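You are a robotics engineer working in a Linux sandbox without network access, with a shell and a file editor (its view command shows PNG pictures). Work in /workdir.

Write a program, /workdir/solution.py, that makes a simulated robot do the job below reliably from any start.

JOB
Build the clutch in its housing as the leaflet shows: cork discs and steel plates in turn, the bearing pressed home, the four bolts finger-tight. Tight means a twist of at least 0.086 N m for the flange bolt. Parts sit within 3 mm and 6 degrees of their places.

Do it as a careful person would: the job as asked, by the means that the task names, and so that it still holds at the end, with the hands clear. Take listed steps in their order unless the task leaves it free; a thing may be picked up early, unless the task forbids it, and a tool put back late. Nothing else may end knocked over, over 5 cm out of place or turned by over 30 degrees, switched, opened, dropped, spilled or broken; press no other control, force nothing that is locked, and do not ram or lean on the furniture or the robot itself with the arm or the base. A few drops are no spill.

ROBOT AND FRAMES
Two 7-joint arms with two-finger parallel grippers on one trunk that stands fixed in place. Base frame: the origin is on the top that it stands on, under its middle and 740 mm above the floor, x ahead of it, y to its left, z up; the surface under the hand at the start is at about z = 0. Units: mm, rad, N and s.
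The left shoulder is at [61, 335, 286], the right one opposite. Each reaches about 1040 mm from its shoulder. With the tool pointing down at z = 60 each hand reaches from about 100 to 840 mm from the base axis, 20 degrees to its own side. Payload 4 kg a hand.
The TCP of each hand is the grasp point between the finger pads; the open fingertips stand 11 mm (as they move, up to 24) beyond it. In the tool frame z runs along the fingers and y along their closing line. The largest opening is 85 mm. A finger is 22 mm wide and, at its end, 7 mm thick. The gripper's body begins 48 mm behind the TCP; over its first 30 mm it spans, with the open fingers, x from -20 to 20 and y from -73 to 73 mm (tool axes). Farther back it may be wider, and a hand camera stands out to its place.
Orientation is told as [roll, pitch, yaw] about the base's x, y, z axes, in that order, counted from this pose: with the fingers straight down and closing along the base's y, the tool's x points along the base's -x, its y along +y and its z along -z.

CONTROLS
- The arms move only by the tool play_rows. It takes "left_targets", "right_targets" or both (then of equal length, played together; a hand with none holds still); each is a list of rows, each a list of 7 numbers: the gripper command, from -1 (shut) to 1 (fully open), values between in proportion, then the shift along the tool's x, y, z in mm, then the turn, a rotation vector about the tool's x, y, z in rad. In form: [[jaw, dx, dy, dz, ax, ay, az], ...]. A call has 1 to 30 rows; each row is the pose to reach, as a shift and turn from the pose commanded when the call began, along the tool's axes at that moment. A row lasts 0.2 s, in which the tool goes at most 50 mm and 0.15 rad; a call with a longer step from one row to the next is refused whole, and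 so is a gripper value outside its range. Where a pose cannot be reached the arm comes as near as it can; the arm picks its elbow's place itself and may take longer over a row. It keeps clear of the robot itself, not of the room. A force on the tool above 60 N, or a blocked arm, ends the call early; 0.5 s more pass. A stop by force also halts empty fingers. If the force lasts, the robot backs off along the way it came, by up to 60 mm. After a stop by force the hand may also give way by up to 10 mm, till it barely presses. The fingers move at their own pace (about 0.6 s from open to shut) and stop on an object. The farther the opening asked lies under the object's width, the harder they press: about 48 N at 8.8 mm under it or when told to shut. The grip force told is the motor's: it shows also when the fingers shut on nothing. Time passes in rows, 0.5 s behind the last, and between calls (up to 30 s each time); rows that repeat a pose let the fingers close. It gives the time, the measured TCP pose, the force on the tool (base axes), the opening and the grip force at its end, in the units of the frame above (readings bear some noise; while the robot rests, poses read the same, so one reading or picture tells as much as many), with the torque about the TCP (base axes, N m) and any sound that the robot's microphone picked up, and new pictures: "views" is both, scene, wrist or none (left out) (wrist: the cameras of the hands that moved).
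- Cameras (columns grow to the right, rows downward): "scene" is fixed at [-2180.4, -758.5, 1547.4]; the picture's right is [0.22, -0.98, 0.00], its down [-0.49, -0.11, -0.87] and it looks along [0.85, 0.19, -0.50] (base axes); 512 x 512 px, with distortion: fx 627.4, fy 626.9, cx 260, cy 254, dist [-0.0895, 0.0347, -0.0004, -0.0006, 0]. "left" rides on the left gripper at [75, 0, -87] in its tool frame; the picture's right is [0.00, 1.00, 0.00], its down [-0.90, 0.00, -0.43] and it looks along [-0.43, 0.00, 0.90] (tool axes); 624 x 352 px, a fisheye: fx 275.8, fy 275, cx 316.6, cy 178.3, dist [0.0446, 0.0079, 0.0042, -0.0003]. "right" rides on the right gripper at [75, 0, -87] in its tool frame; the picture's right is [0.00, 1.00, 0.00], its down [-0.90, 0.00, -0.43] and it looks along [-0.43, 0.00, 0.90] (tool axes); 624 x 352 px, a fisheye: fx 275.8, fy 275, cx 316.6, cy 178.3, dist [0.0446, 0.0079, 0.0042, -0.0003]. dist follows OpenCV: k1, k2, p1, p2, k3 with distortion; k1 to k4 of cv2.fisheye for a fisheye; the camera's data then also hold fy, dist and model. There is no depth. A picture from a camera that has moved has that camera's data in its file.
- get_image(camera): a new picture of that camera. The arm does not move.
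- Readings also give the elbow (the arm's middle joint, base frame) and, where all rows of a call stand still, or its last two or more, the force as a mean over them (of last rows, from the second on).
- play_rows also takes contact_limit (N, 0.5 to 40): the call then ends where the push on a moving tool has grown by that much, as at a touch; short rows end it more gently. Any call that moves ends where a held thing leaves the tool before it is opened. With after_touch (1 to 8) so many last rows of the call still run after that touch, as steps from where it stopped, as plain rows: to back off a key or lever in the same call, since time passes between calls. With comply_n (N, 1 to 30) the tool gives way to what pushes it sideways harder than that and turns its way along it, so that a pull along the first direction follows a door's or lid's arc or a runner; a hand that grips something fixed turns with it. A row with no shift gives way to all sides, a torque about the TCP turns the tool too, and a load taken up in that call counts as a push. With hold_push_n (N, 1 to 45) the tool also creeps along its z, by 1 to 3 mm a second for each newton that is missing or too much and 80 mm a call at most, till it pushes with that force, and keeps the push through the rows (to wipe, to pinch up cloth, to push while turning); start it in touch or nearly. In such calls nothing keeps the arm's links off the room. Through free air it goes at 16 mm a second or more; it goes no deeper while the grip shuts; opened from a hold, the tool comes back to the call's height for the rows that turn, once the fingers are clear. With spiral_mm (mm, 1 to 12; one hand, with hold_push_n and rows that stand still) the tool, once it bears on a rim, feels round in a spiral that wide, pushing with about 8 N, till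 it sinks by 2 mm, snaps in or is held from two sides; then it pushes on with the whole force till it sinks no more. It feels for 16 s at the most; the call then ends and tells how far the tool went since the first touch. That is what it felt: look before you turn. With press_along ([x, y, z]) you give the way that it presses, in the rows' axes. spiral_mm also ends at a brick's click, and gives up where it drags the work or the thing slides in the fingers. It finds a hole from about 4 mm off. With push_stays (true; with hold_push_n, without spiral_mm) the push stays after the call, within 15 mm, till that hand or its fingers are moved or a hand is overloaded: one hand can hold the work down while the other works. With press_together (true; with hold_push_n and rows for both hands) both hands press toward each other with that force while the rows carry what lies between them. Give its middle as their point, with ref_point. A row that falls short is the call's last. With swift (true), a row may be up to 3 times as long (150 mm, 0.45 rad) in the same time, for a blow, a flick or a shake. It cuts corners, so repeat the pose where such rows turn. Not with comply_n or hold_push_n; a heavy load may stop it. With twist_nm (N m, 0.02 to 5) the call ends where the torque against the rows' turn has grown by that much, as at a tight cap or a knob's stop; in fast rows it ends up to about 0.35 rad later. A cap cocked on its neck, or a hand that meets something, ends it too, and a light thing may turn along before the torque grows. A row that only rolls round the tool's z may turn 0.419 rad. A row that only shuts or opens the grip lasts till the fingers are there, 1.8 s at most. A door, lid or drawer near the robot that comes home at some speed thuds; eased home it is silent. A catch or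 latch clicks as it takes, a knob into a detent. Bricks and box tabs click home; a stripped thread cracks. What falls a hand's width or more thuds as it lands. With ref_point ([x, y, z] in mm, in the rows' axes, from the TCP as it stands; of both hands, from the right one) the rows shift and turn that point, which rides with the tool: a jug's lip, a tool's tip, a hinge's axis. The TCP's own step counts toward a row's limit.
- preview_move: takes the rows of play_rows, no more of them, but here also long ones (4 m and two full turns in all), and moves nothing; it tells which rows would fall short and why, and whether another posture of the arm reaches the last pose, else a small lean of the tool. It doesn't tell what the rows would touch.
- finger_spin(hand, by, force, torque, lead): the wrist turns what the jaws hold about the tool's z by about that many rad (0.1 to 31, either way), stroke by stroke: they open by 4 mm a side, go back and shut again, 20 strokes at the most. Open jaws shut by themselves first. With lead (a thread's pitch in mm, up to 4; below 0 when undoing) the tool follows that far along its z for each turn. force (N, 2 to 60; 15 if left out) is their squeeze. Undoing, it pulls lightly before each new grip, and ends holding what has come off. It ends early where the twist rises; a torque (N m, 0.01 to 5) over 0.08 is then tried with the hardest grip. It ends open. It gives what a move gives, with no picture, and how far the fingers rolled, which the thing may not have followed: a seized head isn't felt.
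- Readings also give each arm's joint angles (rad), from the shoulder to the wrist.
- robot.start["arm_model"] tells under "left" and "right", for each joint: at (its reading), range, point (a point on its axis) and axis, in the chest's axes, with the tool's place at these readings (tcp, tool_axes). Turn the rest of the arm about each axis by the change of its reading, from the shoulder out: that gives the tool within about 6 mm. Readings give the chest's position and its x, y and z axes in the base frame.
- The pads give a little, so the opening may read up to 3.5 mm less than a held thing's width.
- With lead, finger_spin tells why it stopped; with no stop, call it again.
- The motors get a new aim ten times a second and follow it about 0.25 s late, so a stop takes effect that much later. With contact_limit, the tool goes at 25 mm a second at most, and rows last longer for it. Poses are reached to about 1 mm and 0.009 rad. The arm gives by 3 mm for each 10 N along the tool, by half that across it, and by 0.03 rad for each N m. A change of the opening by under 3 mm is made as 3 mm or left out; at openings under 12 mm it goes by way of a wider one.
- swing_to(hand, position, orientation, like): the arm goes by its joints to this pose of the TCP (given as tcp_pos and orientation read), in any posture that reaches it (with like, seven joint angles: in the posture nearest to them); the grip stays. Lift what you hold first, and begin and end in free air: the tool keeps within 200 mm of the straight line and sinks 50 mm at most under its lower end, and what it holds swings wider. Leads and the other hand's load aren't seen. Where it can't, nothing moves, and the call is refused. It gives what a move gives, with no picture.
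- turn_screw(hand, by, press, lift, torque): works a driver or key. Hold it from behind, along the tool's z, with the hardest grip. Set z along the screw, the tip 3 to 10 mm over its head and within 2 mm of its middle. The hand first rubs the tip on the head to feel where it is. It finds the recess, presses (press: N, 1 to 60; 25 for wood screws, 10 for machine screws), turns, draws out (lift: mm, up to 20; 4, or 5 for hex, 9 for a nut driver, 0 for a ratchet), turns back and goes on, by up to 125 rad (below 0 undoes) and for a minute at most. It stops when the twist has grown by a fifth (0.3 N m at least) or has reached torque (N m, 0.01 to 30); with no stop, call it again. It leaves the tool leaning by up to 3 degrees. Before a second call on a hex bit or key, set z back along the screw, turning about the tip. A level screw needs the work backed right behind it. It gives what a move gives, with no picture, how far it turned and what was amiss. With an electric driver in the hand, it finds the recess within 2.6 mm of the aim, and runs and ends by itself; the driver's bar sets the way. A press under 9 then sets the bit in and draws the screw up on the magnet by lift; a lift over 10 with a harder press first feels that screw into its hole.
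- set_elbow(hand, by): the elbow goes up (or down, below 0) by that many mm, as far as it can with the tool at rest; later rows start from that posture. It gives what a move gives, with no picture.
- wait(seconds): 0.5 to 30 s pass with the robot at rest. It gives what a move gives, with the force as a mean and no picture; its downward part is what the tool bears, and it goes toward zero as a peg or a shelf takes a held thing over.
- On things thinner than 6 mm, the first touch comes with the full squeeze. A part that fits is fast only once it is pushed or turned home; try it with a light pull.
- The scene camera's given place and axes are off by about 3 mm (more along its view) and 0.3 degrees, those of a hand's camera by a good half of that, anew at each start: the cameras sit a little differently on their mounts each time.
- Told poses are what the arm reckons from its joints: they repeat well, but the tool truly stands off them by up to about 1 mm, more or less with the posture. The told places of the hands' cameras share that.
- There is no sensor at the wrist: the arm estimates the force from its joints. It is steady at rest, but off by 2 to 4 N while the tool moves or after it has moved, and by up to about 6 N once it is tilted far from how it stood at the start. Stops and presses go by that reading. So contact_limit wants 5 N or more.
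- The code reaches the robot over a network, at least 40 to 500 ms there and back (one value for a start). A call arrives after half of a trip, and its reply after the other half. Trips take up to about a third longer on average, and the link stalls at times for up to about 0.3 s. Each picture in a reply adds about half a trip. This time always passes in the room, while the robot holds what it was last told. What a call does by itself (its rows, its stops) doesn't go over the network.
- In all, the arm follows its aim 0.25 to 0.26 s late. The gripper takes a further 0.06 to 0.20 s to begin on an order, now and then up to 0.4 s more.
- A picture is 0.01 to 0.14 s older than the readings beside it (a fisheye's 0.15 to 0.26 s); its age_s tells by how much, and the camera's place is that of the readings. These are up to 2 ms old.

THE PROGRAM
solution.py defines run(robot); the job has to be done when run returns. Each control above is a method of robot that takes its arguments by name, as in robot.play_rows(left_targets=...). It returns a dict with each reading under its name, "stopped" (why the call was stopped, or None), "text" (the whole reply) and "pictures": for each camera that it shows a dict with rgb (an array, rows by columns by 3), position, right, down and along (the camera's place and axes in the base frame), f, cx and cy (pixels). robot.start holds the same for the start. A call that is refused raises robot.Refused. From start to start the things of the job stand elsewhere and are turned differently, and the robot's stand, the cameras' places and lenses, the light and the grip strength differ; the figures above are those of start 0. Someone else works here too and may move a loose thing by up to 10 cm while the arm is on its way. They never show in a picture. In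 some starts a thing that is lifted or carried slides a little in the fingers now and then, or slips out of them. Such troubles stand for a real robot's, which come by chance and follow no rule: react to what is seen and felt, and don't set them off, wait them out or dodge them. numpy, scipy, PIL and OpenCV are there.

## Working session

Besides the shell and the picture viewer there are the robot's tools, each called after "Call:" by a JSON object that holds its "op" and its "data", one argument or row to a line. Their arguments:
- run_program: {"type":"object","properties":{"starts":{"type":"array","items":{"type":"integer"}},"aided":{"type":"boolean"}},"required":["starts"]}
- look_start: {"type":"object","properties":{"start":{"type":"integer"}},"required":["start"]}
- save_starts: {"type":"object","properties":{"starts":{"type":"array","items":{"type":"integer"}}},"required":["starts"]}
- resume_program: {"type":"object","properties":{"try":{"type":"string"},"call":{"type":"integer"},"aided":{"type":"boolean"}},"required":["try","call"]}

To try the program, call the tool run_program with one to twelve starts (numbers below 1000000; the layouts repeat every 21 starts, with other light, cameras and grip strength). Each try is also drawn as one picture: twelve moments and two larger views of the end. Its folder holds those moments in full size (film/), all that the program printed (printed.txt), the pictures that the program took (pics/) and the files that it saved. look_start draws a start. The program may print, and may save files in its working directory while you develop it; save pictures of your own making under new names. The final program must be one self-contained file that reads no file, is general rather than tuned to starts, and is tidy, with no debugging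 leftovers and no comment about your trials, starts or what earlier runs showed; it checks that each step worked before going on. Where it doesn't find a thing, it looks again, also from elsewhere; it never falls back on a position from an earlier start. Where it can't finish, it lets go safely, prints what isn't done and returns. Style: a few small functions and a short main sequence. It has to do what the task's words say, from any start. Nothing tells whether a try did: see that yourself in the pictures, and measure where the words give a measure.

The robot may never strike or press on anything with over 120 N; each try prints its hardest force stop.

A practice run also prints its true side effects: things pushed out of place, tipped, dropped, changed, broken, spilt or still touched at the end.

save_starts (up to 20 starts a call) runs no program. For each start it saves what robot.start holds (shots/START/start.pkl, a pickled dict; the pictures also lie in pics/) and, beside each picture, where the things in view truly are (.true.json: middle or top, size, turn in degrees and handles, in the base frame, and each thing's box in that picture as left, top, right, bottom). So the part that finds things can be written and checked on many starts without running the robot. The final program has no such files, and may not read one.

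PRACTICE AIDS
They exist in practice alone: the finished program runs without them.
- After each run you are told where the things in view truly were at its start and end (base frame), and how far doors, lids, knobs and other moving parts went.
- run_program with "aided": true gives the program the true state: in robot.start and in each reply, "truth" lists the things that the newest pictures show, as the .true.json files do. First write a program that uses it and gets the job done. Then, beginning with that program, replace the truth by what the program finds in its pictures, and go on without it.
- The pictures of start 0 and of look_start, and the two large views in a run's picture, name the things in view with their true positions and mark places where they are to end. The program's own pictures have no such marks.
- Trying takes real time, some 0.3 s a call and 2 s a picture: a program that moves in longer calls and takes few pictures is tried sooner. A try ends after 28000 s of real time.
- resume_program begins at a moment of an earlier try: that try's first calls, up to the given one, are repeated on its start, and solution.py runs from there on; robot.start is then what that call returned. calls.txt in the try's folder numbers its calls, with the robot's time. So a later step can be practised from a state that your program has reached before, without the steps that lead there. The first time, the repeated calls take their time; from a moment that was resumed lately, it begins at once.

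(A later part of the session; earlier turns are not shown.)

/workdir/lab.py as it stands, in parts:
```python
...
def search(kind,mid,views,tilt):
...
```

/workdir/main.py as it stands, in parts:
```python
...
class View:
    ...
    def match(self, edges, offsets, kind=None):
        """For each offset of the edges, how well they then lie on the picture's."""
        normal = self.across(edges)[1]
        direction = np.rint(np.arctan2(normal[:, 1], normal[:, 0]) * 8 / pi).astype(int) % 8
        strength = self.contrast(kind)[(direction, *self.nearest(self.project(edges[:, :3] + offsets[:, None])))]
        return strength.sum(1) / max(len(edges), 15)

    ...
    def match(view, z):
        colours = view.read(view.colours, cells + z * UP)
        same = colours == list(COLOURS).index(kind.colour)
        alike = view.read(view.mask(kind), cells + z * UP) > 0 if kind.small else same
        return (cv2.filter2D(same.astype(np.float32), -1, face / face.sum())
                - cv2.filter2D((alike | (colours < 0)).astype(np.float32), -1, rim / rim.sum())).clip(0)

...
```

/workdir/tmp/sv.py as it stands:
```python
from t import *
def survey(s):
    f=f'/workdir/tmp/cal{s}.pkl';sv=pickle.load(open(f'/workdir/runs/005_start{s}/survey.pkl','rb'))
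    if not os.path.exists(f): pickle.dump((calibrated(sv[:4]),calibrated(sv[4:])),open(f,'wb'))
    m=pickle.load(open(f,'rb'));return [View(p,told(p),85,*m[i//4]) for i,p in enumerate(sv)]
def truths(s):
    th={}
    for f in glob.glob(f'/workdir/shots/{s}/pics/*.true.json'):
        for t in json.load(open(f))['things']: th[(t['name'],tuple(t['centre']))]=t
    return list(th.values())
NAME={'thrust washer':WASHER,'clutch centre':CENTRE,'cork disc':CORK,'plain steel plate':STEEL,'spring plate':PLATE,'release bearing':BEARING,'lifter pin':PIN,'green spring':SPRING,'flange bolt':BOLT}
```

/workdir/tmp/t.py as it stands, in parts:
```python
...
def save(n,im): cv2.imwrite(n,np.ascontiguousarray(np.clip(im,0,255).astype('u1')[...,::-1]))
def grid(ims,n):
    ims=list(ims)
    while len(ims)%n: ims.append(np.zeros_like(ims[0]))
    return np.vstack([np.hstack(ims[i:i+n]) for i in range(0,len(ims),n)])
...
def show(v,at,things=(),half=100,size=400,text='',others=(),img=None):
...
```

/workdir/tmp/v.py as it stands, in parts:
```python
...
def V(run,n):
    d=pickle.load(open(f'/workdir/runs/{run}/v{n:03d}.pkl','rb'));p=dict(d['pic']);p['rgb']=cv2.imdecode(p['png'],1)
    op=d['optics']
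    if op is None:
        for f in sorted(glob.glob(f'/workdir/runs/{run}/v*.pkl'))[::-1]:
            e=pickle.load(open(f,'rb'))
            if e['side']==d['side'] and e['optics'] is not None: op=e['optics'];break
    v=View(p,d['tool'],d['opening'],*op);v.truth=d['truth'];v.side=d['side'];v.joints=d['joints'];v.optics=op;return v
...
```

```bash
cd /workdir; sed -n '/^\[335\] === build steel/,/^\[396\] ===/p' runs/019_start1/log.txt | cut -c1-200; sed -n '/=== build thrust/,/^\[266\] ===/p' runs/019_start0/log.txt | cut -c1-200;  sed -n '/=== build thrust/,/^\[404\]/p' runs/019_start5/log.txt | cut -c1-330
```

```text
[335] === build steel plate 44.5 built 3 cpu 69
[352]  recognise steel plate [ 244. -316.   14.] [52, 53, 54] steel plate [ 243.8 -317.8   13. ] lean 0.0 yaw -1.9 s0.82 TRUE [243.0, -318.0, 13.0] yaw -69.0 tilt 0 2.3s
[352]  plan left w18 o30 tilt0>tilt0 end[275.5   0.6  71.9] c1.5 1.0s
[369]  picked v 55 w 16.8
[376]   load v 56 w 16.8 [-0.3  0.   0.1] [-0.1  0.  -0.4] steel plate [276.1   1.7  87.9] lean 0.3 yaw 179.9 s0.81 TRUE [276.0, 2.0, 88.0] yaw 22.0 tilt 0
[376]   clutch v 56 [-0.8 -0.3 -0.6] [-0.1 -0.1 -0.2]
[381]   load v 57 w 16.8 [-0.   0.  -0.1] [-0.1  0.2 -0.1] steel plate [276.    0.1  76.9] lean 0.4 yaw 179.8 s0.86 TRUE [276.0, 0.0, 77.0] yaw 22.0 tilt 0
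[381]   clutch v 57 [-0.9 -0.4 -0.3] [-0.1 -0.  -0.3]
[386]   let go at steel plate [275.4   0.3  73.1] lean 0.2 yaw 179.8 s0.00 F [ 1.4 -1.7 -0.7]
[396]   clutch v 59 [-0.8 -0.5 -0.2] [-0.1  0.1 -0.4]
[396]  NOT HOME v 59 steel plate [275.5   0.6  45.4] lean 0.0 yaw 90.2 s0.00 TRUE [276.0, 0.0, 59.0] yaw 23.0 tilt 10
[396] === build steel plate 44.5 built 3 cpu 78
[170] === build thrust washer 34 built 0 cpu 54
[193]  recognise thrust washer [370. 174.  16.] [28, 29, 30] thrust washer [367.4 175.6  17.6] lean 0.0 yaw -90.6 s0.93 TRUE [368.0, 175.0, 18.0] yaw -90.0 tilt 0 1.1s
[193]  plan left w40 o52 tilt0>tilt0 end[ 226.  -249.6   36.6] c1.9 0.7s
[220]  picked v 31 w 40.0
[225]   load v 32 w 40.0 [-0.2 -0.2 -0.1] [-0.9 -4.1  0. ] thrust washer [ 226.8 -249.8   79.5] lean 4.1 yaw 67.3 s0.61 TRUE [227.0, -249.0, 79.0] yaw -112.0 tilt 1
[225]   clutch v 32 [ 0.3 -1.1  0.5] [ 0.1 -0.  -0.5]
[230]   load v 33 w 40.0 [ 0.5  0.2 -0.8] [ 0.3 -1.2  5.1] thrust washer [ 225.9 -249.9   69.3] lean 1.3 yaw 71.4 s0.68 TRUE [226.0, -249.0, 70.0] yaw -113.0 tilt 4
[230]   clutch v 33 [ 0.1 -1.1  0.4] [ 0.1 -0.  -0.5]
[236]    ! left stopped in row 7 (left hand): the force on the tool changed by as much as was asked; the commanded pose now lies on the row's line, as far along as the tool got [] p [ 226.9 -249.5   7
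[244]    ! left stopped in row 3 (left hand): it sank and bears again, or is held from two sides; the commanded pose is now the measured one ['the left tool went since the first touch: [-0.2, 0.6, -0.
[245]   load v 34 w 40.0 [ 1.1 -0.2 -0.6] [-0.2  4.1 -2.5] thrust washer [ 226.8 -249.6   63.8] lean 5.2 yaw 64.0 s0.84 TRUE [226.0, -250.0, 65.0] yaw -118.0 tilt 7
[245]   clutch v 34 [ 0.1 -1.   0.5] [ 0.1 -0.  -0.6]
[249]   load v 35 w 40.0 [-0.1 -0.   0.2] [ 0.6 -0.4 -0. ] thrust washer [ 225.9 -250.8   69.8] lean 1.2 yaw 66.3 s0.70 TRUE [226.0, -251.0, 71.0] yaw -115.0 tilt 1
[249]   clutch v 35 [-0.  -1.3  0.6] [ 0.1 -0.  -0.6]
[256]   let go at thrust washer [ 226.3 -249.6   38.3] lean 0.1 yaw 66.9 s0.00 F [-1.   4.   0.9]
[266]   clutch v 37 [ 0.3 -0.9  0.4] [ 0.  -0.   0.5]
[266]  NOT HOME v 37 thrust washer [ 226.  -249.6   36.1] lean 0.0 yaw -0.3 s0.00 TRUE [226.0, -250.0, 39.0] yaw -115.0 tilt 2
[266] === build thrust washer 34 built 0 cpu 60
[619] === build thrust washer 34 built 0 cpu 93
[619] survey 108
[693]  recognise thrust washer [  64. -758.    8.] [120, 121, 122] None  1.2s
[704]  recognise thrust washer [ 246. -708.    8.] [123, 124, 125] None  2.0s
[717]  recognise thrust washer [ 292. -740.   16.] [126, 127, 128] None  1.6s
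[732]  recognise thrust washer [184. -16.   8.] [129, 130, 131] None  0.2s
[732] survey 132
[850]  recognise thrust washer [  72. -754.    8.] [154, 155, 156] None  0.9s
[874]  recognise thrust washer [158. -12.   8.] [157, 158, 159] None  0.2s
[897]  recognise thrust washer [ 312. -722.    8.] [160, 161, 162] None  1.7s
[909]  recognise thrust washer [ 240. -712.    8.] [163, 164, 165] None  1.8s
[930]  recognise thrust washer [374. 174.  16.] [166, 167, 168] None  1.1s
[949]  recognise thrust washer [ 586. -512.    8.] [169, 170, 171] None  1.1s
[949] TROUBLE in find the thrust washer was not found
[949] PRINT Trying again: the thrust washer was not found
[952] TROUBLE in persist too many tries failed
[952] GAVE UP too many tries failed
[952] === build clutch centre 38 built 0 cpu 121
[967]  recognise clutch centre [ 370. -246.    9.] [172, 173, 174] clutch centre [ 369.6 -246.8   26.9] lean 0.0 yaw -7.1 s0.88 TRUE [370.0, -248.0, 27.0] yaw -97.0 tilt 0 7.0s
[967]  plan left w58 o70 tilt0>tilt0 end[ 226.  -249.6   37.6] c1.8 1.0s
[1002]  picked v 175 w 58.9
[1009]   load v 176 w 58.9 [ 0.4 -0.  -0.7] [-0.1 -0.5 -0.1] clutch centre [ 226.4 -249.2  103.6] lean 0.4 yaw -0.6 s0.82 TRUE [227.0, -248.0, 103.0] yaw 180.0 tilt 0
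[1009]   clutch v 176 [-0.2 -1.  -0.1] [ 0.1 -0.  -0.1]
[1013]   load v 177 w 58.9 [-0.   0.1  0.2] [ 0.2 -0.1  0.1] clutch centre [ 225.8 -251.6   94.5] lean 0.3 yaw -0.2 s0.81 TRUE [226.0, -251.0, 94.0] yaw 180.0 tilt 0
[1013]   clutch v 177 [-0.2 -1.   0.2] [ 0.1 -0.  -0.4]
[1017]   let go at clutch centre [ 225.6 -250.8   65.3] lean 0.2 yaw -0.7 s0.00 F [-1.  -1.   1.7]
[1027]   clutch v 179 [ 0.4 -1.   0.4] [-0.  -0.   0.3]
[1027]  HOME v 179 clutch centre [ 226.  -249.6   65.1] lean 0.0 yaw -0.3 s0.00 TRUE [226.0, -250.0, 65.0] yaw 179.0 tilt 0
[1027] === build cork disc 41.5 built 1 cpu 137
[1043]  recognise cork disc [196.  64.  15.] [180, 181, 182] cork disc [196.4  64.4  13.5] lean 0.0 yaw 30.0 s0.83 TRUE [196.0, 65.0, 14.0] yaw -60.0 tilt 0 3.8s
[1043]  plan left w13 o25 tilt30>tilt30 end[ 226.  -249.6   75.1] c2.8 1.4s
[1062]  picked v 183 w 12.1
[1067]   load v 184 w 12.1 [-1.9  5.2 -2.7] [-3.  -1.3 -5.7] cork disc [ 228.9 -243.9   88.9] lean 3.3 yaw -51.1 s0.64 TRUE [228.0, -243.0, 92.0] yaw -6.0 tilt 1
[1067]   clutch v 184 [ 0.4 -1.2  0.4] [0.1 0.  0.2]
[1072]   load v 185 w 12.1 [-0.2 -0.3  1.5] [1.7 2.4 0.2] cork disc [ 226.1 -251.3   84. ] lean 3.1 yaw -44.8 s0.82 TRUE [226.0, -251.0, 85.0] yaw 0.0 tilt 4
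[1072]   clutch v 185 [ 0.7 -0.9  0.2] [ 0.1 -0.  -0.1]
[1077]   let go at cork disc [ 227.2 -250.5   76.7] lean 0.2 yaw -45.1 s0.00 F [0.3 2.1 0.8]
[1087]   clutch v 187 [ 0.2 -0.9 -0.3] [-0.1 -0.1  0.2]
[1087]  HOME v 187 cork disc [ 226.  -249.6   43.1] lean 0.0 yaw -0.3 s0.00 TRUE [226.0, -250.0, 44.0] yaw 0.0 tilt 0
[1087] === build steel plate 44.5 built 2 cpu 150
[1114]  recognise steel plate [ 208. -560.   14.] [188, 189, 190] steel plate [ 207.5 -560.7   13. ] lean 0.0 yaw -0.8 s0.91 TRUE [207.0, -561.0, 13.0] yaw -68.0 tilt 0 3.2s
[1114]  plan right w18 o30 tilt15u>tilt15u end[ 226.  -249.6   74.1] c3.2 1.5s
[1137]  picked v 191 w 16.7
[1144]   load v 192 w 15.7 [-0.4 -6.  -7.8] [-6.7  0.5 -2.3] steel plate [ 224.7 -256.1   82.3] lean 7.0 yaw -3.1 s0.31 TRUE [225.0, -240.0, 80.0] yaw 10.0 tilt 18
[1144]   clutch v 192 [-0.3  0.3 -0.8] [-0.   0.1  0.1]
[1149]   load v 193 w 15.7 [-0.4  0.2 -0.6] [-1.4  1.3  0.9] steel plate [ 224.8 -250.4   78.3] lean 2.1 yaw 0.0 s0.34 TRUE [225.0, -239.0, 79.0] yaw 16.0 tilt 16
[1149]   clutch v 193 [-0.4  0.4 -0.5] [-0.   0.   2.2]
[1154]   let go at steel plate [ 225.6 -248.5   75.7] lean 0.2 yaw 1.4 s0.00 F [ -4.8 -12.7  -0.1]
[1184]   clutch v 195 [ 0.4 -0.6  0.6] [-0. -0.  2.]
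[1184]  HOME v 195 steel plate [ 226.  -249.6   45.6] lean 0.0 yaw -0.9 s0.00 TRUE [226.0, -250.0, 46.0] yaw 23.0 tilt 0
[1184] === build cork disc 46.5 built 3 cpu 162
[1197]  recognise cork disc [196. -86.  15.] [196, 197, 198] cork disc [196.4 -85.6  13.5] lean 0.0 yaw 12.0 s0.72 TRUE [196.0, -85.0, 14.0] yaw -78.0 tilt 0 2.3s
[1197]  plan left w19 o31 tilt15>tilt15 end[ 226.  -249.6   73.1] c1.9 1.0s
[1215]  picked v 199 w 18.4
[1219]   load v 200 w 18.4 [ 0.3 -0.8  0.4] [-0.8 -0.4  1.5] cork disc [ 226.6 -249.3   90. ] lean 0.8 yaw 91.3 s0.31 TRUE [237.0, -250.0, 86.0] yaw -80.0 tilt 17
[1219]   clutch v 200 [-0.7 -0.3 -0. ] [-0.1 -0.1  1. ]
[1224]   load v 201 w 18.0 [ 0.8 -0.8 -0.8] [-3.1  3.6  0.1] cork disc [ 226.1 -248.8   78.6] lean 4.6 yaw 90.9 s0.38 TRUE [236.0, -251.0, 77.0] yaw -80.0 tilt 13
[1224]   clutch v 201 [-0.2 -0.5  0. ] [-0.  -0.   1.1]
[1229]   let go at cork disc [ 226.9 -248.6   75. ] lean 0.2 yaw 90.6 s0.00 F [ 2.6 19.4  4.2]
[1240]   clutch v 203 [-0.1 -0.9 -0.2] [-0.   0.   0.8]
[1240]  NOT HOME v 203 cork disc [ 226.  -249.6   48.1] lean 0.0 yaw -0.3 s0.00 TRUE [226.0, -250.0, 44.0] yaw 0.0 tilt 0
[1240] === build cork disc 46.5 built 3 cpu 168
[1249]  recognise cork disc [346. -84.  15.] [204, 205, 206] cork disc [347.1 -85.3  13.5] lean 0.0 yaw 3.1 s0.77 TRUE [347.0, -85.0, 14.0] yaw -42.0 tilt 0 3.3s
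[1249]  plan left w19 o31 tilt0>tilt0 end[ 226.  -249.6   71.1] c1.4 1.2s
[1265]  picked v 207 w 18.0
[1269]   load v 208 w 18.0 [-0.2  0.1  0.1] [-0.  -0.4 -0. ] cork disc [ 226.5 -249.    87.3] lean 0.2 yaw -90.3 s0.84 TRUE [227.0, -248.0, 87.0] yaw -45.0 tilt 0
[1269]   clutch v 208 [-0.1 -0.9 -0.8] [ 0.  -0.1  0.7]
[1274]   load v 209 w 18.0 [ 0. -0.  0.] [ 0.  -0.  -0.1] cork disc [ 225.9 -250.5   76.9] lean 0.4 yaw -89.8 s0.90 TRUE [226.0, -250.0, 76.0] yaw -45.0 tilt 1
[1274]   clutch v 209 [ 0.1 -0.6 -0.7] [ 0.  -0.1  0.6]
[1279]   let go at cork disc [ 226.2 -250.5   74.3] lean 0.1 yaw -89.8 s0.00 F [-3.1  0.4  3.6]
[1290]   clutch v 211 [ 0.4 -0.6  0.4] [-0.   0.   1.3]
[1290]  HOME v 211 cork disc [ 226.  -249.6   48.1] lean 0.0 yaw -0.3 s0.00 TRUE [226.0, -250.0, 44.0] yaw 0.0 tilt 0
[1290] === build steel plate 49.5 built 4 cpu 175
[1304]  recognise steel plate [ 206. -410.   14.] [212, 213, 214] steel plate [ 205.8 -411.5   13. ] lean 0.0 yaw 7.8 s0.79 TRUE [205.0, -411.0, 13.0] yaw -82.0 tilt 0 3.2s
[1304]  plan right w18 o30 tilt15u>tilt15u end[ 226.  -249.6   74.1] c3.8 1.1s
[1333]  picked v 215 w 15.1
[1337]   load v 216 w 15.1 [-0.1  8.5 -5.1] [12.5 -3.8 -9.2] steel plate [ 235.1 -250.3   85.8] lean 13.2 yaw -100.6 s0.67 TRUE [235.0, -250.0, 86.0] yaw -102.0 tilt 13
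[1337]   clutch v 216 [ 0.5 -0.5 -0.4] [0.  0.  1.9]
[1342]   load v 217 w 15.1 [-0.5 -0.2  0.1] [ 0.  -0.5 -1.1] steel plate [ 226.4 -250.1   79.1] lean 0.6 yaw -90.4 s0.83 TRUE [226.0, -250.0, 79.0] yaw -90.0 tilt 1
[1342]   clutch v 217 [ 0.9 -0.2 -0.2] [0.  0.  1.4]
[1348]   let go at steel plate [ 227.  -249.8   76.6] lean 0.3 yaw -89.0 s0.00 F [-0.6  1.   5.8]
[1368]   clutch v 219 [ 0.1 -0.8 -0.4] [-0.1 -0.1  1.9]
[1368]  NOT HOME v 219 steel plate [ 226.  -249.6   50.6] lean 0.0 yaw -0.9 s0.00 TRUE [226.0, -250.0, 46.0] yaw 23.0 tilt 0
[1368] === build steel plate 49.5 built 4 cpu 183
[1378]  recognise steel plate [ 356. -410.   14.] [220, 221, 222] steel plate [ 356.1 -409.3   13. ] lean 0.0 yaw 13.2 s0.84 TRUE [356.0, -409.0, 13.0] yaw -54.0 tilt 0 2.9s
[1378]  plan right w18 o30 tilt15u>tilt15u end[ 226.  -249.6   74.1] c3.4 1.3s
[1406]  picked v 223 w 15.7
[1411]   load v 224 w 15.7 [-0.2  7.7 -6.7] [11.6 -3.5 -7.7] steel plate [ 234.2 -249.2   84.1] lean 11.7 yaw -98.7 s0.45 TRUE [235.0, -249.0, 85.0] yaw -56.0 tilt 12
[1411]   clutch v 224 [ 0.5 -0.2 -0.5] [0.1 0.  1.9]
[1416]   load v 225 w 15.7 [-0.6  1.   0.8] [ 1.1 -1.4 -1.6] steel plate [ 227.4 -249.5   80.2] lean 1.9 yaw -90.3 s0.86 TRUE [227.0, -250.0, 80.0] yaw -45.0 tilt 2
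[1416]   clutch v 225 [ 0.8 -0.4 -0. ] [0.1 0.  1.5]
[1422]   let go at steel plate [ 226.7 -249.6   78.1] lean 0.6 yaw -89.5 s0.00 F [-6.2  6.  22.8]
[1441]   clutch v 227 [ 0.2 -0.9 -0.5] [-0.   0.   2.1]
[1441]  NOT HOME v 227 steel plate [ 226.  -249.6   50.6] lean 0.0 yaw -0.9 s0.00 TRUE [226.0, -250.0, 46.0] yaw 23.0 tilt 0
[1441] === build steel plate 49.5 built 4 cpu 190
[1450]  recognise steel plate [ 370. -248.    6.] [228, 229, 230] None  2.5s
[1463]  recognise steel plate [ 280. -360.   14.] [231, 232, 233] None  5.5s
[1478]  recognise steel plate [198. -84.   6.] [234, 235, 236] None  2.7s
[1478] survey 237
[1560]  recognise steel plate [ 210. -322.    6.] [249, 250, 251] None  6.9s
[1581]  recognise steel plate [702. 414.   6.] [252, 253, 254] None  3.7s
[1593]    ! left stopped in row 2 (left hand): the arm was blocked (hand on something outside); the commanded pose is now the measured one [] p [675.4  44.5 101.6] F [-8.2  3.   6.6] w 84.8
[1593] TROUBLE in find the left arm was stopped: stopped in row 2 (left hand): the arm was blocked (hand on something outside); the commanded pose is now the measured one
[1593] PRINT Trying again: the left arm was stopped: stopped in row 2 (left hand): the arm was blocked (hand on something outside); the commanded pose is now the measured one
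[1595] TROUBLE in persist too many tries failed
[1595] GAVE UP too many tries failed
[1595] === build cork disc 51.5 built 4 cpu 218
[1608]  recognise cork disc [348.  64.  15.] [256, 257, 258] cork disc [346.5  64.7  13.5] lean 0.0 yaw 21.2 s0.77 TRUE [346.0, 65.0, 14.0] yaw -24.0 tilt 0 3.9s
[1608]  plan left w13 o25 tilt30>tilt30 end[ 226.  -249.6   75.1] c2.3 1.4s
[1627]  picked v 259 w 12.4
[1632]   load v 260 w 12.4 [-1.3  3.3  0.9] [ 0.2  0.  -3.2] cork disc [ 228.3 -246.7   92.5] lean 0.2 yaw -48.3 s0.85 TRUE [228.0, -246.0, 92.0] yaw 42.0 tilt 0
[1632]   clutch v 260 [ 0.3 -1.1 -0.2] [0.  0.  0.7]
[1637] TROUBLE in put_in the left arm fell short
[1652]   load v 261 w 12.4 [ 0.1 -0.1 -0.4] [-0.2  0.4 -0. ] cork disc [345.4  65.5  33.4] lean 0.6 yaw -113.6 s0.91 TRUE [345.0, 66.0, 33.0] yaw -24.0 tilt 1
[1656]   let go at cork disc [345.9  64.   14. ] lean 0.2 yaw -113.7 s0.00 F [1.3 0.5 1.4]
[1658]  put down [347.  65.  12.]
[1658] PRINT Trying again: the left arm fell short
[1660] === build cork disc 51.5 built 4 cpu 228
[1671]  recognise cork disc [347.  65.  14.] [262, 263, 264] cork disc [346.7  63.8  13.5] lean 0.0 yaw 21.3 s0.74 TRUE [346.0, 64.0, 14.0] yaw -24.0 tilt 0 3.2s
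[1671]  plan None 2.0s
[1671] set aside cork disc [346.7  63.8  13.5] lean 0.0 yaw 21.3 s0.74
[1671]  plan None 0.3s
[1671]  plan None 0.2s
[1671]  plan None 0.3s
[1671]  plan None 0.2s
[1671]  plan None 0.2s
[1671]  plan None 0.2s
[1671] TROUBLE in set_aside no grasp was found for the cork disc
[1671] PRINT Trying again: no grasp was found for the cork disc
[1680] === build cork disc 51.5 built 4 cpu 236
[1691]  recognise cork disc [347.  64.  14.] [265, 266, 267] cork disc [346.6  63.7  13.5] lean 0.0 yaw 21.3 s0.77 TRUE [346.0, 64.0, 14.0] yaw -24.0 tilt 0 3.7s
[1691]  plan None 2.1s
[1691] set aside cork disc [346.6  63.7  13.5] lean 0.0 yaw 21.3 s0.77
[1691]  plan None 0.3s
[1691]  plan None 0.3s
[1691]  plan None 0.3s
[1691]  plan None 0.2s
[1691]  plan None 0.2s
[1691]  plan None 0.2s
[1691] TROUBLE in set_aside no grasp was found for the cork disc
[1691] PRINT Trying again: no grasp was found for the cork disc
[1700] TROUBLE in persist too many tries failed
[1700] GAVE UP too many tries failed
[1700] === build steel plate 54.5 built 4 cpu 244
[1722]  recognise steel plate [-26. -86.  14.] [268, 269, 270] None  8.5s
[1745]  recognise steel plate [336.  62.   6.] [271, 272, 273] None  3.4s
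[1757]  recognise steel plate [ 300. -270.    6.] [274, 275, 276] None  3.7s
[1757] survey 277
[1833]  recognise steel plate [704. 418.   6.] [289, 290, 291] None  3.7s
[1851]  recognise steel plate [ 300. -270.    6.] [292, 293, 294] None  4.4s
[1883]  recognise steel plate [702. -18.   6.] [295, 296, 297] None  0.3s
[1919]  recognise steel plate [-18. -86.  14.] [298, 299, 300] None  0.3s
< truncated lines 183-1317 >
...the jaws are shut, and hold nothing [] p [276.4 101.  113.2] F [-0.7 -4.   3.4] w 0.0
[5684]    ! right the jaws are shut, and hold nothing [] p [276.4 101.  113.2] F [-0.8 -4.   3.4] w 0.0
[5686]    ! right the jaws are shut, and hold nothing [] p [276.4 101.  113.2] F [-0.8 -4.1  3.3] w 0.0
[5688]    ! right the jaws are shut, and hold nothing [] p [276.4 101.  113.3] F [-0.8 -4.1  3.4] w 0.0
[5690]    ! right the jaws are shut, and hold nothing [] p [276.4 101.  113.3] F [-0.8 -4.1  3.4] w 0.0
[5692]    ! right the jaws are shut, and hold nothing [] p [276.4 101.  113.2] F [-0.8 -4.1  3.3] w 0.0
[5694]    ! right the jaws are shut, and hold nothing [] p [276.4 101.  113.2] F [-0.7 -4.2  3.3] w 0.0
[5697]    ! right the jaws are shut, and hold nothing [] p [276.4 101.  113.2] F [-0.7 -4.2  3.2] w 0.0
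[5699]    ! right the jaws are shut, and hold nothing [] p [276.4 101.  113.3] F [-0.7 -4.1  3.2] w 0.0
[5701]    ! right the jaws are shut, and hold nothing [] p [276.4 101.  113.3] F [-0.9 -4.   3.2] w 0.0
[5702] TROUBLE in tighten the bolt is not tight
[5702] PRINT Trying again: the bolt is not tight
[5703] ===  tighten
[5707]   clutch v 756 [ 0.2 -0.5  0.1] [0.1 0.1 0.3]
[5715]    ! right the jaws are shut, and hold nothing [] p [276.1 101.1 113.7] F [ 0.  -5.4  0.6] w 0.0
[5717]    ! right the jaws are shut, and hold nothing [] p [276.1 101.1 113.7] F [ 0.1 -5.3  0.6] w 0.0
[5719]    ! right the jaws are shut, and hold nothing [] p [276.1 101.  113.7] F [ 0.1 -5.4  0.6] w 0.0
[5721]    ! right the jaws are shut, and hold nothing [] p [276.1 101.1 113.7] F [ 0.1 -5.4  0.5] w 0.0
[5723]    ! right the jaws are shut, and hold nothing [] p [276.1 101.  113.7] F [ 0.1 -5.3  0.5] w 0.0
[5725]    ! right the jaws are shut, and hold nothing [] p [276.1 101.1 113.7] F [ 0.1 -5.4  0.6] w 0.0
[5727]    ! right the jaws are shut, and hold nothing [] p [276.1 101.1 113.7] F [ 0.1 -5.4  0.6] w 0.0
[5729]    ! right the jaws are shut, and hold nothing [] p [276.1 101.  113.7] F [ 0.1 -5.3  0.6] w 0.0
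[5732]    ! right the jaws are shut, and hold nothing [] p [276.1 101.1 113.7] F [ 0.1 -5.4  0.6] w 0.0
[5734]    ! right the jaws are shut, and hold nothing [] p [276.1 101.1 113.7] F [ 0.1 -5.5  0.5] w 0.0
[5735] TROUBLE in tighten the bolt is not tight
[5735] PRINT Trying again: the bolt is not tight
[5736] ===  tighten
[5739]   clutch v 757 [ 0.1 -0.6 -0.1] [0.1 0.1 0.3]
[5747]    ! right the jaws are shut, and hold nothing [] p [276.6 101.  113.1] F [ 0.  -5.2  2.2] w 0.0
[5749]    ! right the jaws are shut, and hold nothing [] p [276.6 101.  113. ] F [ 0.  -5.1  2.3] w 0.0
[5751]    ! right the jaws are shut, and hold nothing [] p [276.6 101.  113. ] F [ 0.  -5.1  2.3] w 0.0
[5753]    ! right the jaws are shut, and hold nothing [] p [276.6 101.  113. ] F [-0.1 -5.   2.2] w 0.0
[5755]    ! right the jaws are shut, and hold nothing [] p [276.6 101.  113. ] F [-0.1 -5.   2.2] w 0.0
[5757]    ! right the jaws are shut, and hold nothing [] p [276.6 101.  113. ] F [-0.1 -5.1  2.2] w 0.0
[5759]    ! right the jaws are shut, and hold nothing [] p [276.6 101.  113. ] F [ 0.  -5.   2.3] w 0.0
[5761]    ! right the jaws are shut, and hold nothing [] p [276.6 101.  113. ] F [ 0.  -5.   2.2] w 0.0
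[5763]    ! right the jaws are shut, and hold nothing [] p [276.6 101.  113. ] F [ 0.1 -5.1  2.3] w 0.0
[5765]    ! right the jaws are shut, and hold nothing [] p [276.6 101.  113. ] F [ 0.1 -5.1  2.2] w 0.0
[5767] TROUBLE in tighten the bolt is not tight
[5767] PRINT Trying again: the bolt is not tight
[5768] TROUBLE in persist too many tries failed
[5768] GAVE UP too many tries failed
[5768] === build flange bolt 84 built 6 cpu 1111
[5798]  recognise flange bolt [ 203. -422.   10.] [758, 759, 760] flange bolt [ 204.1 -422.8   10.2] lean 106.4 yaw 17.2 s0.71 TRUE [203.0, -423.0, 10.0] yaw 139.0 tilt 112 5.2s
[5798]  plan None 0.3s
[5798] set aside flange bolt [ 204.1 -422.8   10.2] lean 106.4 yaw 17.2 s0.71
[5798]  plan right w12 o24 tilt29>tilt29 end[430.   58.6  13. ] c3.1 0.3s
[5840] TROUBLE in pick_up the fingers missed the flange bolt
[5840] PRINT Trying again: the fingers missed the flange bolt
[5843] === build flange bolt 84 built 6 cpu 1118
[5875]  recognise flange bolt [ 204. -423.   10.] [762, 763, 764] flange bolt [ 203.4 -423.9   10.2] lean 106.4 yaw 14.2 s0.59 TRUE [203.0, -424.0, 10.0] yaw 138.0 tilt 112 4.1s
[5875]  plan None 0.3s
[5875] set aside flange bolt [ 203.4 -423.9   10.2] lean 106.4 yaw 14.2 s0.59
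[5875]  plan right w12 o24 tilt29>tilt29 end[435.7  60.1  13. ] c3.1 0.4s
[5888]    ! left stopped (left hand): the force on the tool passed its limit at 73 N (the readings are from after the stop); the commanded pose is now the measured one [] p [209.5  61.1 102.1] F [-2.6  1.8  1.6] w 86.1
[5888] TROUBLE in pick_up the left arm was stopped: stopped (left hand): the force on the tool passed its limit at 73 N (the readings are from after the stop); the commanded pose is now the measured one
[5888] PRINT Trying again: the left arm was stopped: stopped (left hand): the force on the tool passed its limit at 73 N (the readings are from after the stop); the commanded pose is now the measured one
[5890] === build flange bolt 84 built 6 cpu 1125
[5905]  recognise flange bolt [ 203. -424.   10.] [765, 766, 767] flange bolt [ 203.2 -423.6   10.2] lean 106.4 yaw 17.0 s0.61 TRUE [203.0, -424.0, 10.0] yaw 138.0 tilt 112 4.3s
[5905]  plan None 0.2s
[5905] set aside flange bolt [ 203.2 -423.6   10.2] lean 106.4 yaw 17.0 s0.61
[5905]  plan right w12 o24 tilt29>tilt29 end[430.   58.6  13. ] c3.1 0.2s
[5942] TROUBLE in pick_up the fingers missed the flange bolt
[5942] PRINT Trying again: the fingers missed the flange bolt
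[5944] TROUBLE in persist too many tries failed
[5944] GAVE UP too many tries failed
[5944] ===  tighten
[5957]   clutch v 769 [ 0.5  0.2 -0.4] [0.1 0.1 0.3]
[5965]    ! right the jaws are shut, and hold nothing [] p [275.3 101.2 113.4] F [ 0.2 -6.6  2. ] w 0.0
[5967]    ! right the jaws are shut, and hold nothing [] p [275.3 101.2 113.4] F [ 0.3 -6.6  2. ] w 0.0
[5969]    ! right the jaws are shut, and hold nothing [] p [275.3 101.2 113.4] F [ 0.2 -6.6  2. ] w 0.0
[5971]    ! right the jaws are shut, and hold nothing [] p [275.3 101.2 113.4] F [ 0.3 -6.5  2. ] w 0.0
[5973]    ! right the jaws are shut, and hold nothing [] p [275.3 101.2 113.4] F [ 0.3 -6.5  2. ] w 0.0
[5975]    ! right the jaws are shut, and hold nothing [] p [275.3 101.2 113.4] F [ 0.2 -6.6  2.1] w 0.0
[5978]    ! right the jaws are shut, and hold nothing [] p [275.3 101.2 113.4] F [ 0.2 -6.6  2.1] w 0.0
[5980]    ! right the jaws are shut, and hold nothing [] p [275.3 101.2 113.4] F [ 0.3 -6.6  2. ] w 0.0
[5982]    ! right the jaws are shut, and hold nothing [] p [275.3 101.2 113.4] F [ 0.2 -6.6  2.1] w 0.0
[5984]    ! right the jaws are shut, and hold nothing [] p [275.3 101.2 113.4] F [ 0.2 -6.5  2. ] w 0.0
[5985] TROUBLE in tighten the bolt is not tight
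[5985] PRINT Trying again: the bolt is not tight
[5986] ===  tighten
[5990]   clutch v 770 [ 0.4 -0.2 -0. ] [0.1 0.1 0.2]
[5998]    ! right the jaws are shut, and hold nothing [] p [276.  100.6 113.6] F [ 0.3 -4.3  1.4] w 0.0
[6000]    ! right the jaws are shut, and hold nothing [] p [276.  100.6 113.6] F [ 0.3 -4.2  1.4] w 0.0
[6002]    ! right the jaws are shut, and hold nothing [] p [276.  100.6 113.6] F [ 0.3 -4.2  1.5] w 0.0
[6004]    ! right the jaws are shut, and hold nothing [] p [275.9 100.6 113.6] F [ 0.4 -4.3  1.4] w 0.0
[6006]    ! right the jaws are shut, and hold nothing [] p [275.9 100.6 113.6] F [ 0.4 -4.2  1.4] w 0.0
[6008]    ! right the jaws are shut, and hold nothing [] p [275.9 100.6 113.6] F [ 0.3 -4.2  1.3] w 0.0
[6010]    ! right the jaws are shut, and hold nothing [] p [275.9 100.6 113.6] F [ 0.4 -4.2  1.4] w 0.0
[6012]    ! right the jaws are shut, and hold nothing [] p [276.  100.6 113.7] F [ 0.3 -4.2  1.4] w 0.0
[6015]    ! right the jaws are shut, and hold nothing [] p [275.9 100.6 113.6] F [ 0.4 -4.1  1.4] w 0.0
[6017]    ! right the jaws are shut, and hold nothing [] p [275.9 100.6 113.6] F [ 0.4 -4.1  1.4] w 0.0
[6018] TROUBLE in tighten the bolt is not tight
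[6018] PRINT Trying again: the bolt is not tight
[6019] ===  tighten
[6022]   clutch v 771 [ 0.5 -0.3  0.1] [0.1 0.1 0.1]
[6031]    ! right the jaws are shut, and hold nothing [] p [275.1 101.4 113.9] F [ 0.  -6.1  1.6] w 0.0
[6033]    ! right the jaws are shut, and hold nothing [] p [275.1 101.4 113.9] F [ 0.  -6.1  1.5] w 0.0
[6035]    ! right the jaws are shut, and hold nothing [] p [275.1 101.4 113.9] F [-0.1 -6.1  1.5] w 0.0
[6037]    ! right the jaws are shut, and hold nothing [] p [275.1 101.4 113.9] F [-0.1 -6.   1.5] w 0.0
[6039]    ! right the jaws are shut, and hold nothing [] p [275.1 101.4 113.9] F [-0.1 -6.1  1.5] w 0.0
[6041]    ! right the jaws are shut, and hold nothing [] p [275.1 101.4 113.9] F [-0.2 -6.1  1.5] w 0.0
[6043]    ! right the jaws are shut, and hold nothing [] p [275.1 101.4 113.9] F [-0.1 -6.2  1.6] w 0.0
[6045]    ! right the jaws are shut, and hold nothing [] p [275.1 101.4 113.9] F [-0.1 -6.1  1.5] w 0.0
[6047]    ! right the jaws are shut, and hold nothing [] p [275.1 101.4 113.9] F [-0.1 -6.1  1.5] w 0.0
[6049]    ! right the jaws are shut, and hold nothing [] p [275.1 101.4 113.9] F [-0.1 -6.1  1.6] w 0.0
[6051] TROUBLE in tighten the bolt is not tight
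[6051] PRINT Trying again: the bolt is not tight
[6052] TROUBLE in persist too many tries failed
[6052] GAVE UP too many tries failed
[6052] === build flange bolt 84 built 6 cpu 1133
[6082]  recognise flange bolt [ 203. -424.   10.] [772, 773, 774] flange bolt [ 203.4 -424.9   10.2] lean 106.4 yaw 14.8 s0.68 TRUE [202.0, -425.0, 10.0] yaw 137.0 tilt 112 4.0s
[6082]  plan None 0.2s
[6082] set aside flange bolt [ 203.4 -424.9   10.2] lean 106.4 yaw 14.8 s0.68
[6082]  plan right w12 o24 tilt29>tilt29 end[435.7  60.1  13. ] c3.1 0.3s
[6118] TROUBLE in pick_up the fingers missed the flange bolt
[6118] PRINT Trying again: the fingers missed the flange bolt
[6121] === build flange bolt 84 built 6 cpu 1140
[6153]  recognise flange bolt [ 203. -425.   10.] [776, 777, 778] flange bolt [ 202.7 -426.    10.2] lean 106.4 yaw 14.0 s0.58 TRUE [202.0, -426.0, 10.0] yaw 136.0 tilt 112 4.0s
[6153]  plan None 0.2s
[6153] set aside flange bolt [ 202.7 -426.    10.2] lean 106.4 yaw 14.0 s0.58
[6153]  plan right w12 o24 tilt29>tilt29 end[435.7  60.1  13. ] c3.0 0.3s
[6188] TROUBLE in pick_up the fingers missed the flange bolt
[6188] PRINT Trying again: the fingers missed the flange bolt
[6191] === build flange bolt 84 built 6 cpu 1146
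[6211]    ! left stopped (left hand): the arm was blocked (hand on something outside); the commanded pose is now the measured one [] p [247.4 180.6 103.6] F [3.5 0.9 5.1] w 85.8
[6211] TROUBLE in find the left arm was stopped: stopped (left hand): the arm was blocked (hand on something outside); the commanded pose is now the measured one
[6211] PRINT Trying again: the left arm was stopped: stopped (left hand): the arm was blocked (hand on something outside); the commanded pose is now the measured one
[6213] TROUBLE in persist too many tries failed
[6213] GAVE UP too many tries failed
[6213] ===  tighten
[6222]   clutch v 780 [-0.4 -1.   0.1] [ 0.1 -0.1  1.2]
[6230]    ! left the jaws are shut, and hold nothing [] p [276.4  99.7 113.6] F [-1.9 -0.4 -1.1] w 0.0
[6232]    ! left the jaws are shut, and hold nothing [] p [276.4  99.7 113.6] F [-1.8 -0.4 -1.1] w 0.0
[6234]    ! left the jaws are shut, and hold nothing [] p [276.4  99.7 113.6] F [-1.8 -0.4 -1.1] w 0.0
[6236]    ! left the jaws are shut, and hold nothing [] p [276.4  99.7 113.6] F [-1.9 -0.4 -1.1] w 0.0
[6238]    ! left the jaws are shut, and hold nothing [] p [276.4  99.8 113.6] F [-1.8 -0.4 -1.1] w 0.0
[6240]    ! left the jaws are shut, and hold nothing [] p [276.4  99.7 113.6] F [-1.9 -0.5 -1.1] w 0.0
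[6242]    ! left the jaws are shut, and hold nothing [] p [276.4  99.7 113.6] F [-1.9 -0.4 -1.2] w 0.0
[6244]    ! left the jaws are shut, and hold nothing [] p [276.4  99.7 113.6] F [-1.9 -0.4 -1.2] w 0.0
[6246]    ! left the jaws are shut, and hold nothing [] p [276.4  99.7 113.6] F [-1.9 -0.5 -1.2] w 0.0
[6249]    ! left the jaws are shut, and hold nothing [] p [276.4  99.7 113.6] F [-1.9 -0.5 -1.2] w 0.0
[6250] TROUBLE in tighten the bolt is not tight
[6250] PRINT Trying again: the bolt is not tight
[6251] ===  tighten
[6254]   clutch v 781 [-0.7 -0.9  0. ] [ 0.  -0.1  1.2]
[6263]    ! left the jaws are shut, and hold nothing [] p [276.6  99.1 113.6] F [-1.   1.3 -1.5] w 0.0
[6265]    ! left the jaws are shut, and hold nothing [] p [276.6  99.1 113.6] F [-0.9  1.3 -1.6] w 0.0
[6267]    ! left the jaws are shut, and hold nothing [] p [276.6  99.1 113.6] F [-0.9  1.2 -1.6] w 0.0
[6269]    ! left the jaws are shut, and hold nothing [] p [276.6  99.1 113.6] F [-0.9  1.3 -1.5] w 0.0
[6271]    ! left the jaws are shut, and hold nothing [] p [276.6  99.1 113.6] F [-0.9  1.3 -1.5] w 0.0
[6273]    ! left the jaws are shut, and hold nothing [] p [276.6  99.1 113.6] F [-0.9  1.3 -1.6] w 0.0
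[6275]    ! left the jaws are shut, and hold nothing [] p [276.6  99.1 113.6] F [-1.   1.2 -1.5] w 0.0
[6277]    ! left the jaws are shut, and hold nothing [] p [276.6  99.1 113.6] F [-0.9  1.3 -1.5] w 0.0
[6279]    ! left the jaws are shut, and hold nothing [] p [276.6  99.1 113.6] F [-0.9  1.3 -1.5] w 0.0
[6281]    ! left the jaws are shut, and hold nothing [] p [276.6  99.1 113.6] F [-0.9  1.2 -1.5] w 0.0
[6283] TROUBLE in tighten the bolt is not tight
[6283] PRINT Trying again: the bolt is not tight
[6284] ===  tighten
[6287]   clutch v 782 [-0.4 -1.1  0.1] [ 0.  -0.1  1.3]
[6296]    ! left the jaws are shut, and hold nothing [] p [276.9  99.4 113.8] F [-0.5  0.3 -1. ] w 0.0
[6298]    ! left the jaws are shut, and hold nothing [] p [276.9  99.4 113.8] F [-0.5  0.3 -1.1] w 0.0
[6300]    ! left the jaws are shut, and hold nothing [] p [276.9  99.4 113.8] F [-0.5  0.3 -1.1] w 0.0
[6302]    ! left the jaws are shut, and hold nothing [] p [276.9  99.4 113.8] F [-0.5  0.3 -1.1] w 0.0
[6304]    ! left the jaws are shut, and hold nothing [] p [276.9  99.4 113.8] F [-0.5  0.3 -1.1] w 0.0
[6306]    ! left the jaws are shut, and hold nothing [] p [276.9  99.4 113.8] F [-0.4  0.4 -1.1] w 0.0
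[6308]    ! left the jaws are shut, and hold nothing [] p [276.9  99.4 113.8] F [-0.4  0.4 -1.1] w 0.0
[6310]    ! left the jaws are shut, and hold nothing [] p [276.9  99.4 113.8] F [-0.5  0.4 -1.1] w 0.0
[6312]    ! left the jaws are shut, and hold nothing [] p [276.9  99.4 113.8] F [-0.5  0.3 -1.1] w 0.0
[6315]    ! left the jaws are shut, and hold nothing [] p [276.9  99.4 113.8] F [-0.5  0.4 -1.1] w 0.0
[6316] TROUBLE in tighten the bolt is not tight
[6316] PRINT Trying again: the bolt is not tight
[6317] TROUBLE in persist too many tries failed
[6317] GAVE UP too many tries failed
[6317] PRINT The clutch is built.
[6318] END cpu 1149
```

```bash
cd /workdir; cat > lg <<'E'
#!/usr/bin/env python3
"""lg RUN t0 t1 [regex] [max lines]: bounded log viewer"""
import sys,re,glob
a=sys.argv;t0,t1=float(a[2]),float(a[3]);rx=a[4] if len(a)>4 else '';mx=int(a[5]) if len(a)>5 else 25
for d in sorted(glob.glob('/workdir/runs/'+a[1])):
    n=0
    for l in open(d+'/log.txt'):
        m=re.match(r'\[(\d+)\]',l)
        if (not m or t0<=int(m[1])<=t1) and re.search(rx,l):
            if n==0 and '*' in a[1]: print('##',d.split('/')[-1])
            l=re.sub(r' +',' ',l).replace('[ ','[').replace('; the commanded pose is now the measured one','').replace('the force on the tool changed by as much as was asked; the commanded pose now lies on the row\'s line, as far along as the tool got','TOUCH')
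            for x in('thrust ','clutch centre','flange ',' disc','lifter '): l=l.replace(x,'centre' if 'centre' in x else '')
            print(l.rstrip()[:190]);n+=1
            if n>=mx: print('...');break
E
chmod +x lg
./lg '019_start[159]' 0 1000 'let go at steel|HOME.*steel' 30
cd tmp; cat > a.py <<'E'
from v import *
ims=[]
for R,ns,p in(('019_start1',(57,58,59),(276,0,62)),):
  for n in ns: ims.append(show(V(R,n),p,[],130,420))
save('a.png',grid(ims,3))
E
python a.py; python -c "import mujoco" 2>&1 | tail -1
```

```text
[386] let go at steel plate [275.4 0.3 73.1] lean 0.2 yaw 179.8 s0.00 F [1.4 -1.7 -0.7]
[396] NOT HOME v 59 steel plate [275.5 0.6 45.4] lean 0.0 yaw 90.2 s0.00 TRUE [276.0, 0.0, 59.0] yaw 23.0 tilt 10
[441] let go at steel plate [276.5 -1.4 72.5] lean 0.4 yaw 0.0 s0.00 F [-0.2 -3.4 1.5]
[450] NOT HOME v 67 steel plate [275.5 0.6 45.4] lean 0.0 yaw 90.2 s0.00 TRUE [276.0, 0.0, 58.0] yaw 23.0 tilt 10
[495] let go at steel plate [276.4 -0.6 74. ] lean 0.2 yaw -0.4 s0.00 F [0.2 0.2 0. ]
[505] NOT HOME v 75 steel plate [275.5 0.6 45.4] lean 0.0 yaw 90.2 s0.00 TRUE [276.0, 0.0, 58.0] yaw 23.0 tilt 10
[605] let go at steel plate [276.3 100.7 72.9] lean 0.3 yaw -88.8 s0.00 F [0.3 -1.4 -1. ]
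[614] NOT HOME v 84 steel plate [275.4 100.4 45.6] lean 0.0 yaw 89.0 s0.00 TRUE [276.0, 100.0, 58.0] yaw -66.0 tilt 11
[655] let go at steel plate [276.1 99.1 73.1] lean 0.6 yaw -88.6 s0.00 F [-0.8 -1.2 -1.3]
[666] NOT HOME v 92 steel plate [275.4 100.4 45.6] lean 0.0 yaw 89.0 s0.00 TRUE [276.0, 100.0, 58.0] yaw -66.0 tilt 11
[723] let go at steel plate [275.1 100.4 73.8] lean 0.2 yaw -179.3 s0.00 F [-2.2 -0.2 0. ]
[735] NOT HOME v 103 steel plate [275.4 100.4 45.6] lean 0.0 yaw 89.0 s0.00 TRUE [276.0, 100.0, 58.0] yaw -66.0 tilt 11
[797] let go at steel plate [276.4 -299.8 73.1] lean 0.5 yaw 0.3 s0.00 F [-1.4 1.6 0.1]
[822] NOT HOME v 121 steel plate [276.6 -299.8 45.5] lean 0.0 yaw 90.9 s0.00 TRUE [276.0, -300.0, 58.0] yaw 24.0 tilt 8
[875] let go at steel plate [276. -299.5 74.5] lean 0.1 yaw -89.0 s0.00 F [1. -0.3 1.1]
[893] NOT HOME v 129 steel plate [276.6 -299.8 45.5] lean 0.0 yaw 90.9 s0.00 TRUE [276.0, -300.0, 57.0] yaw 24.0 tilt 7
[958] let go at steel plate [276.5 -299.7 75.1] lean 0.5 yaw -89.3 s0.00 F [0.6 1.2 5.8]
[987] NOT HOME v 137 steel plate [276.6 -299.8 45.5] lean 0.0 yaw 90.9 s0.00 TRUE [276.0, -300.0, 46.0] yaw 24.0 tilt 0
```

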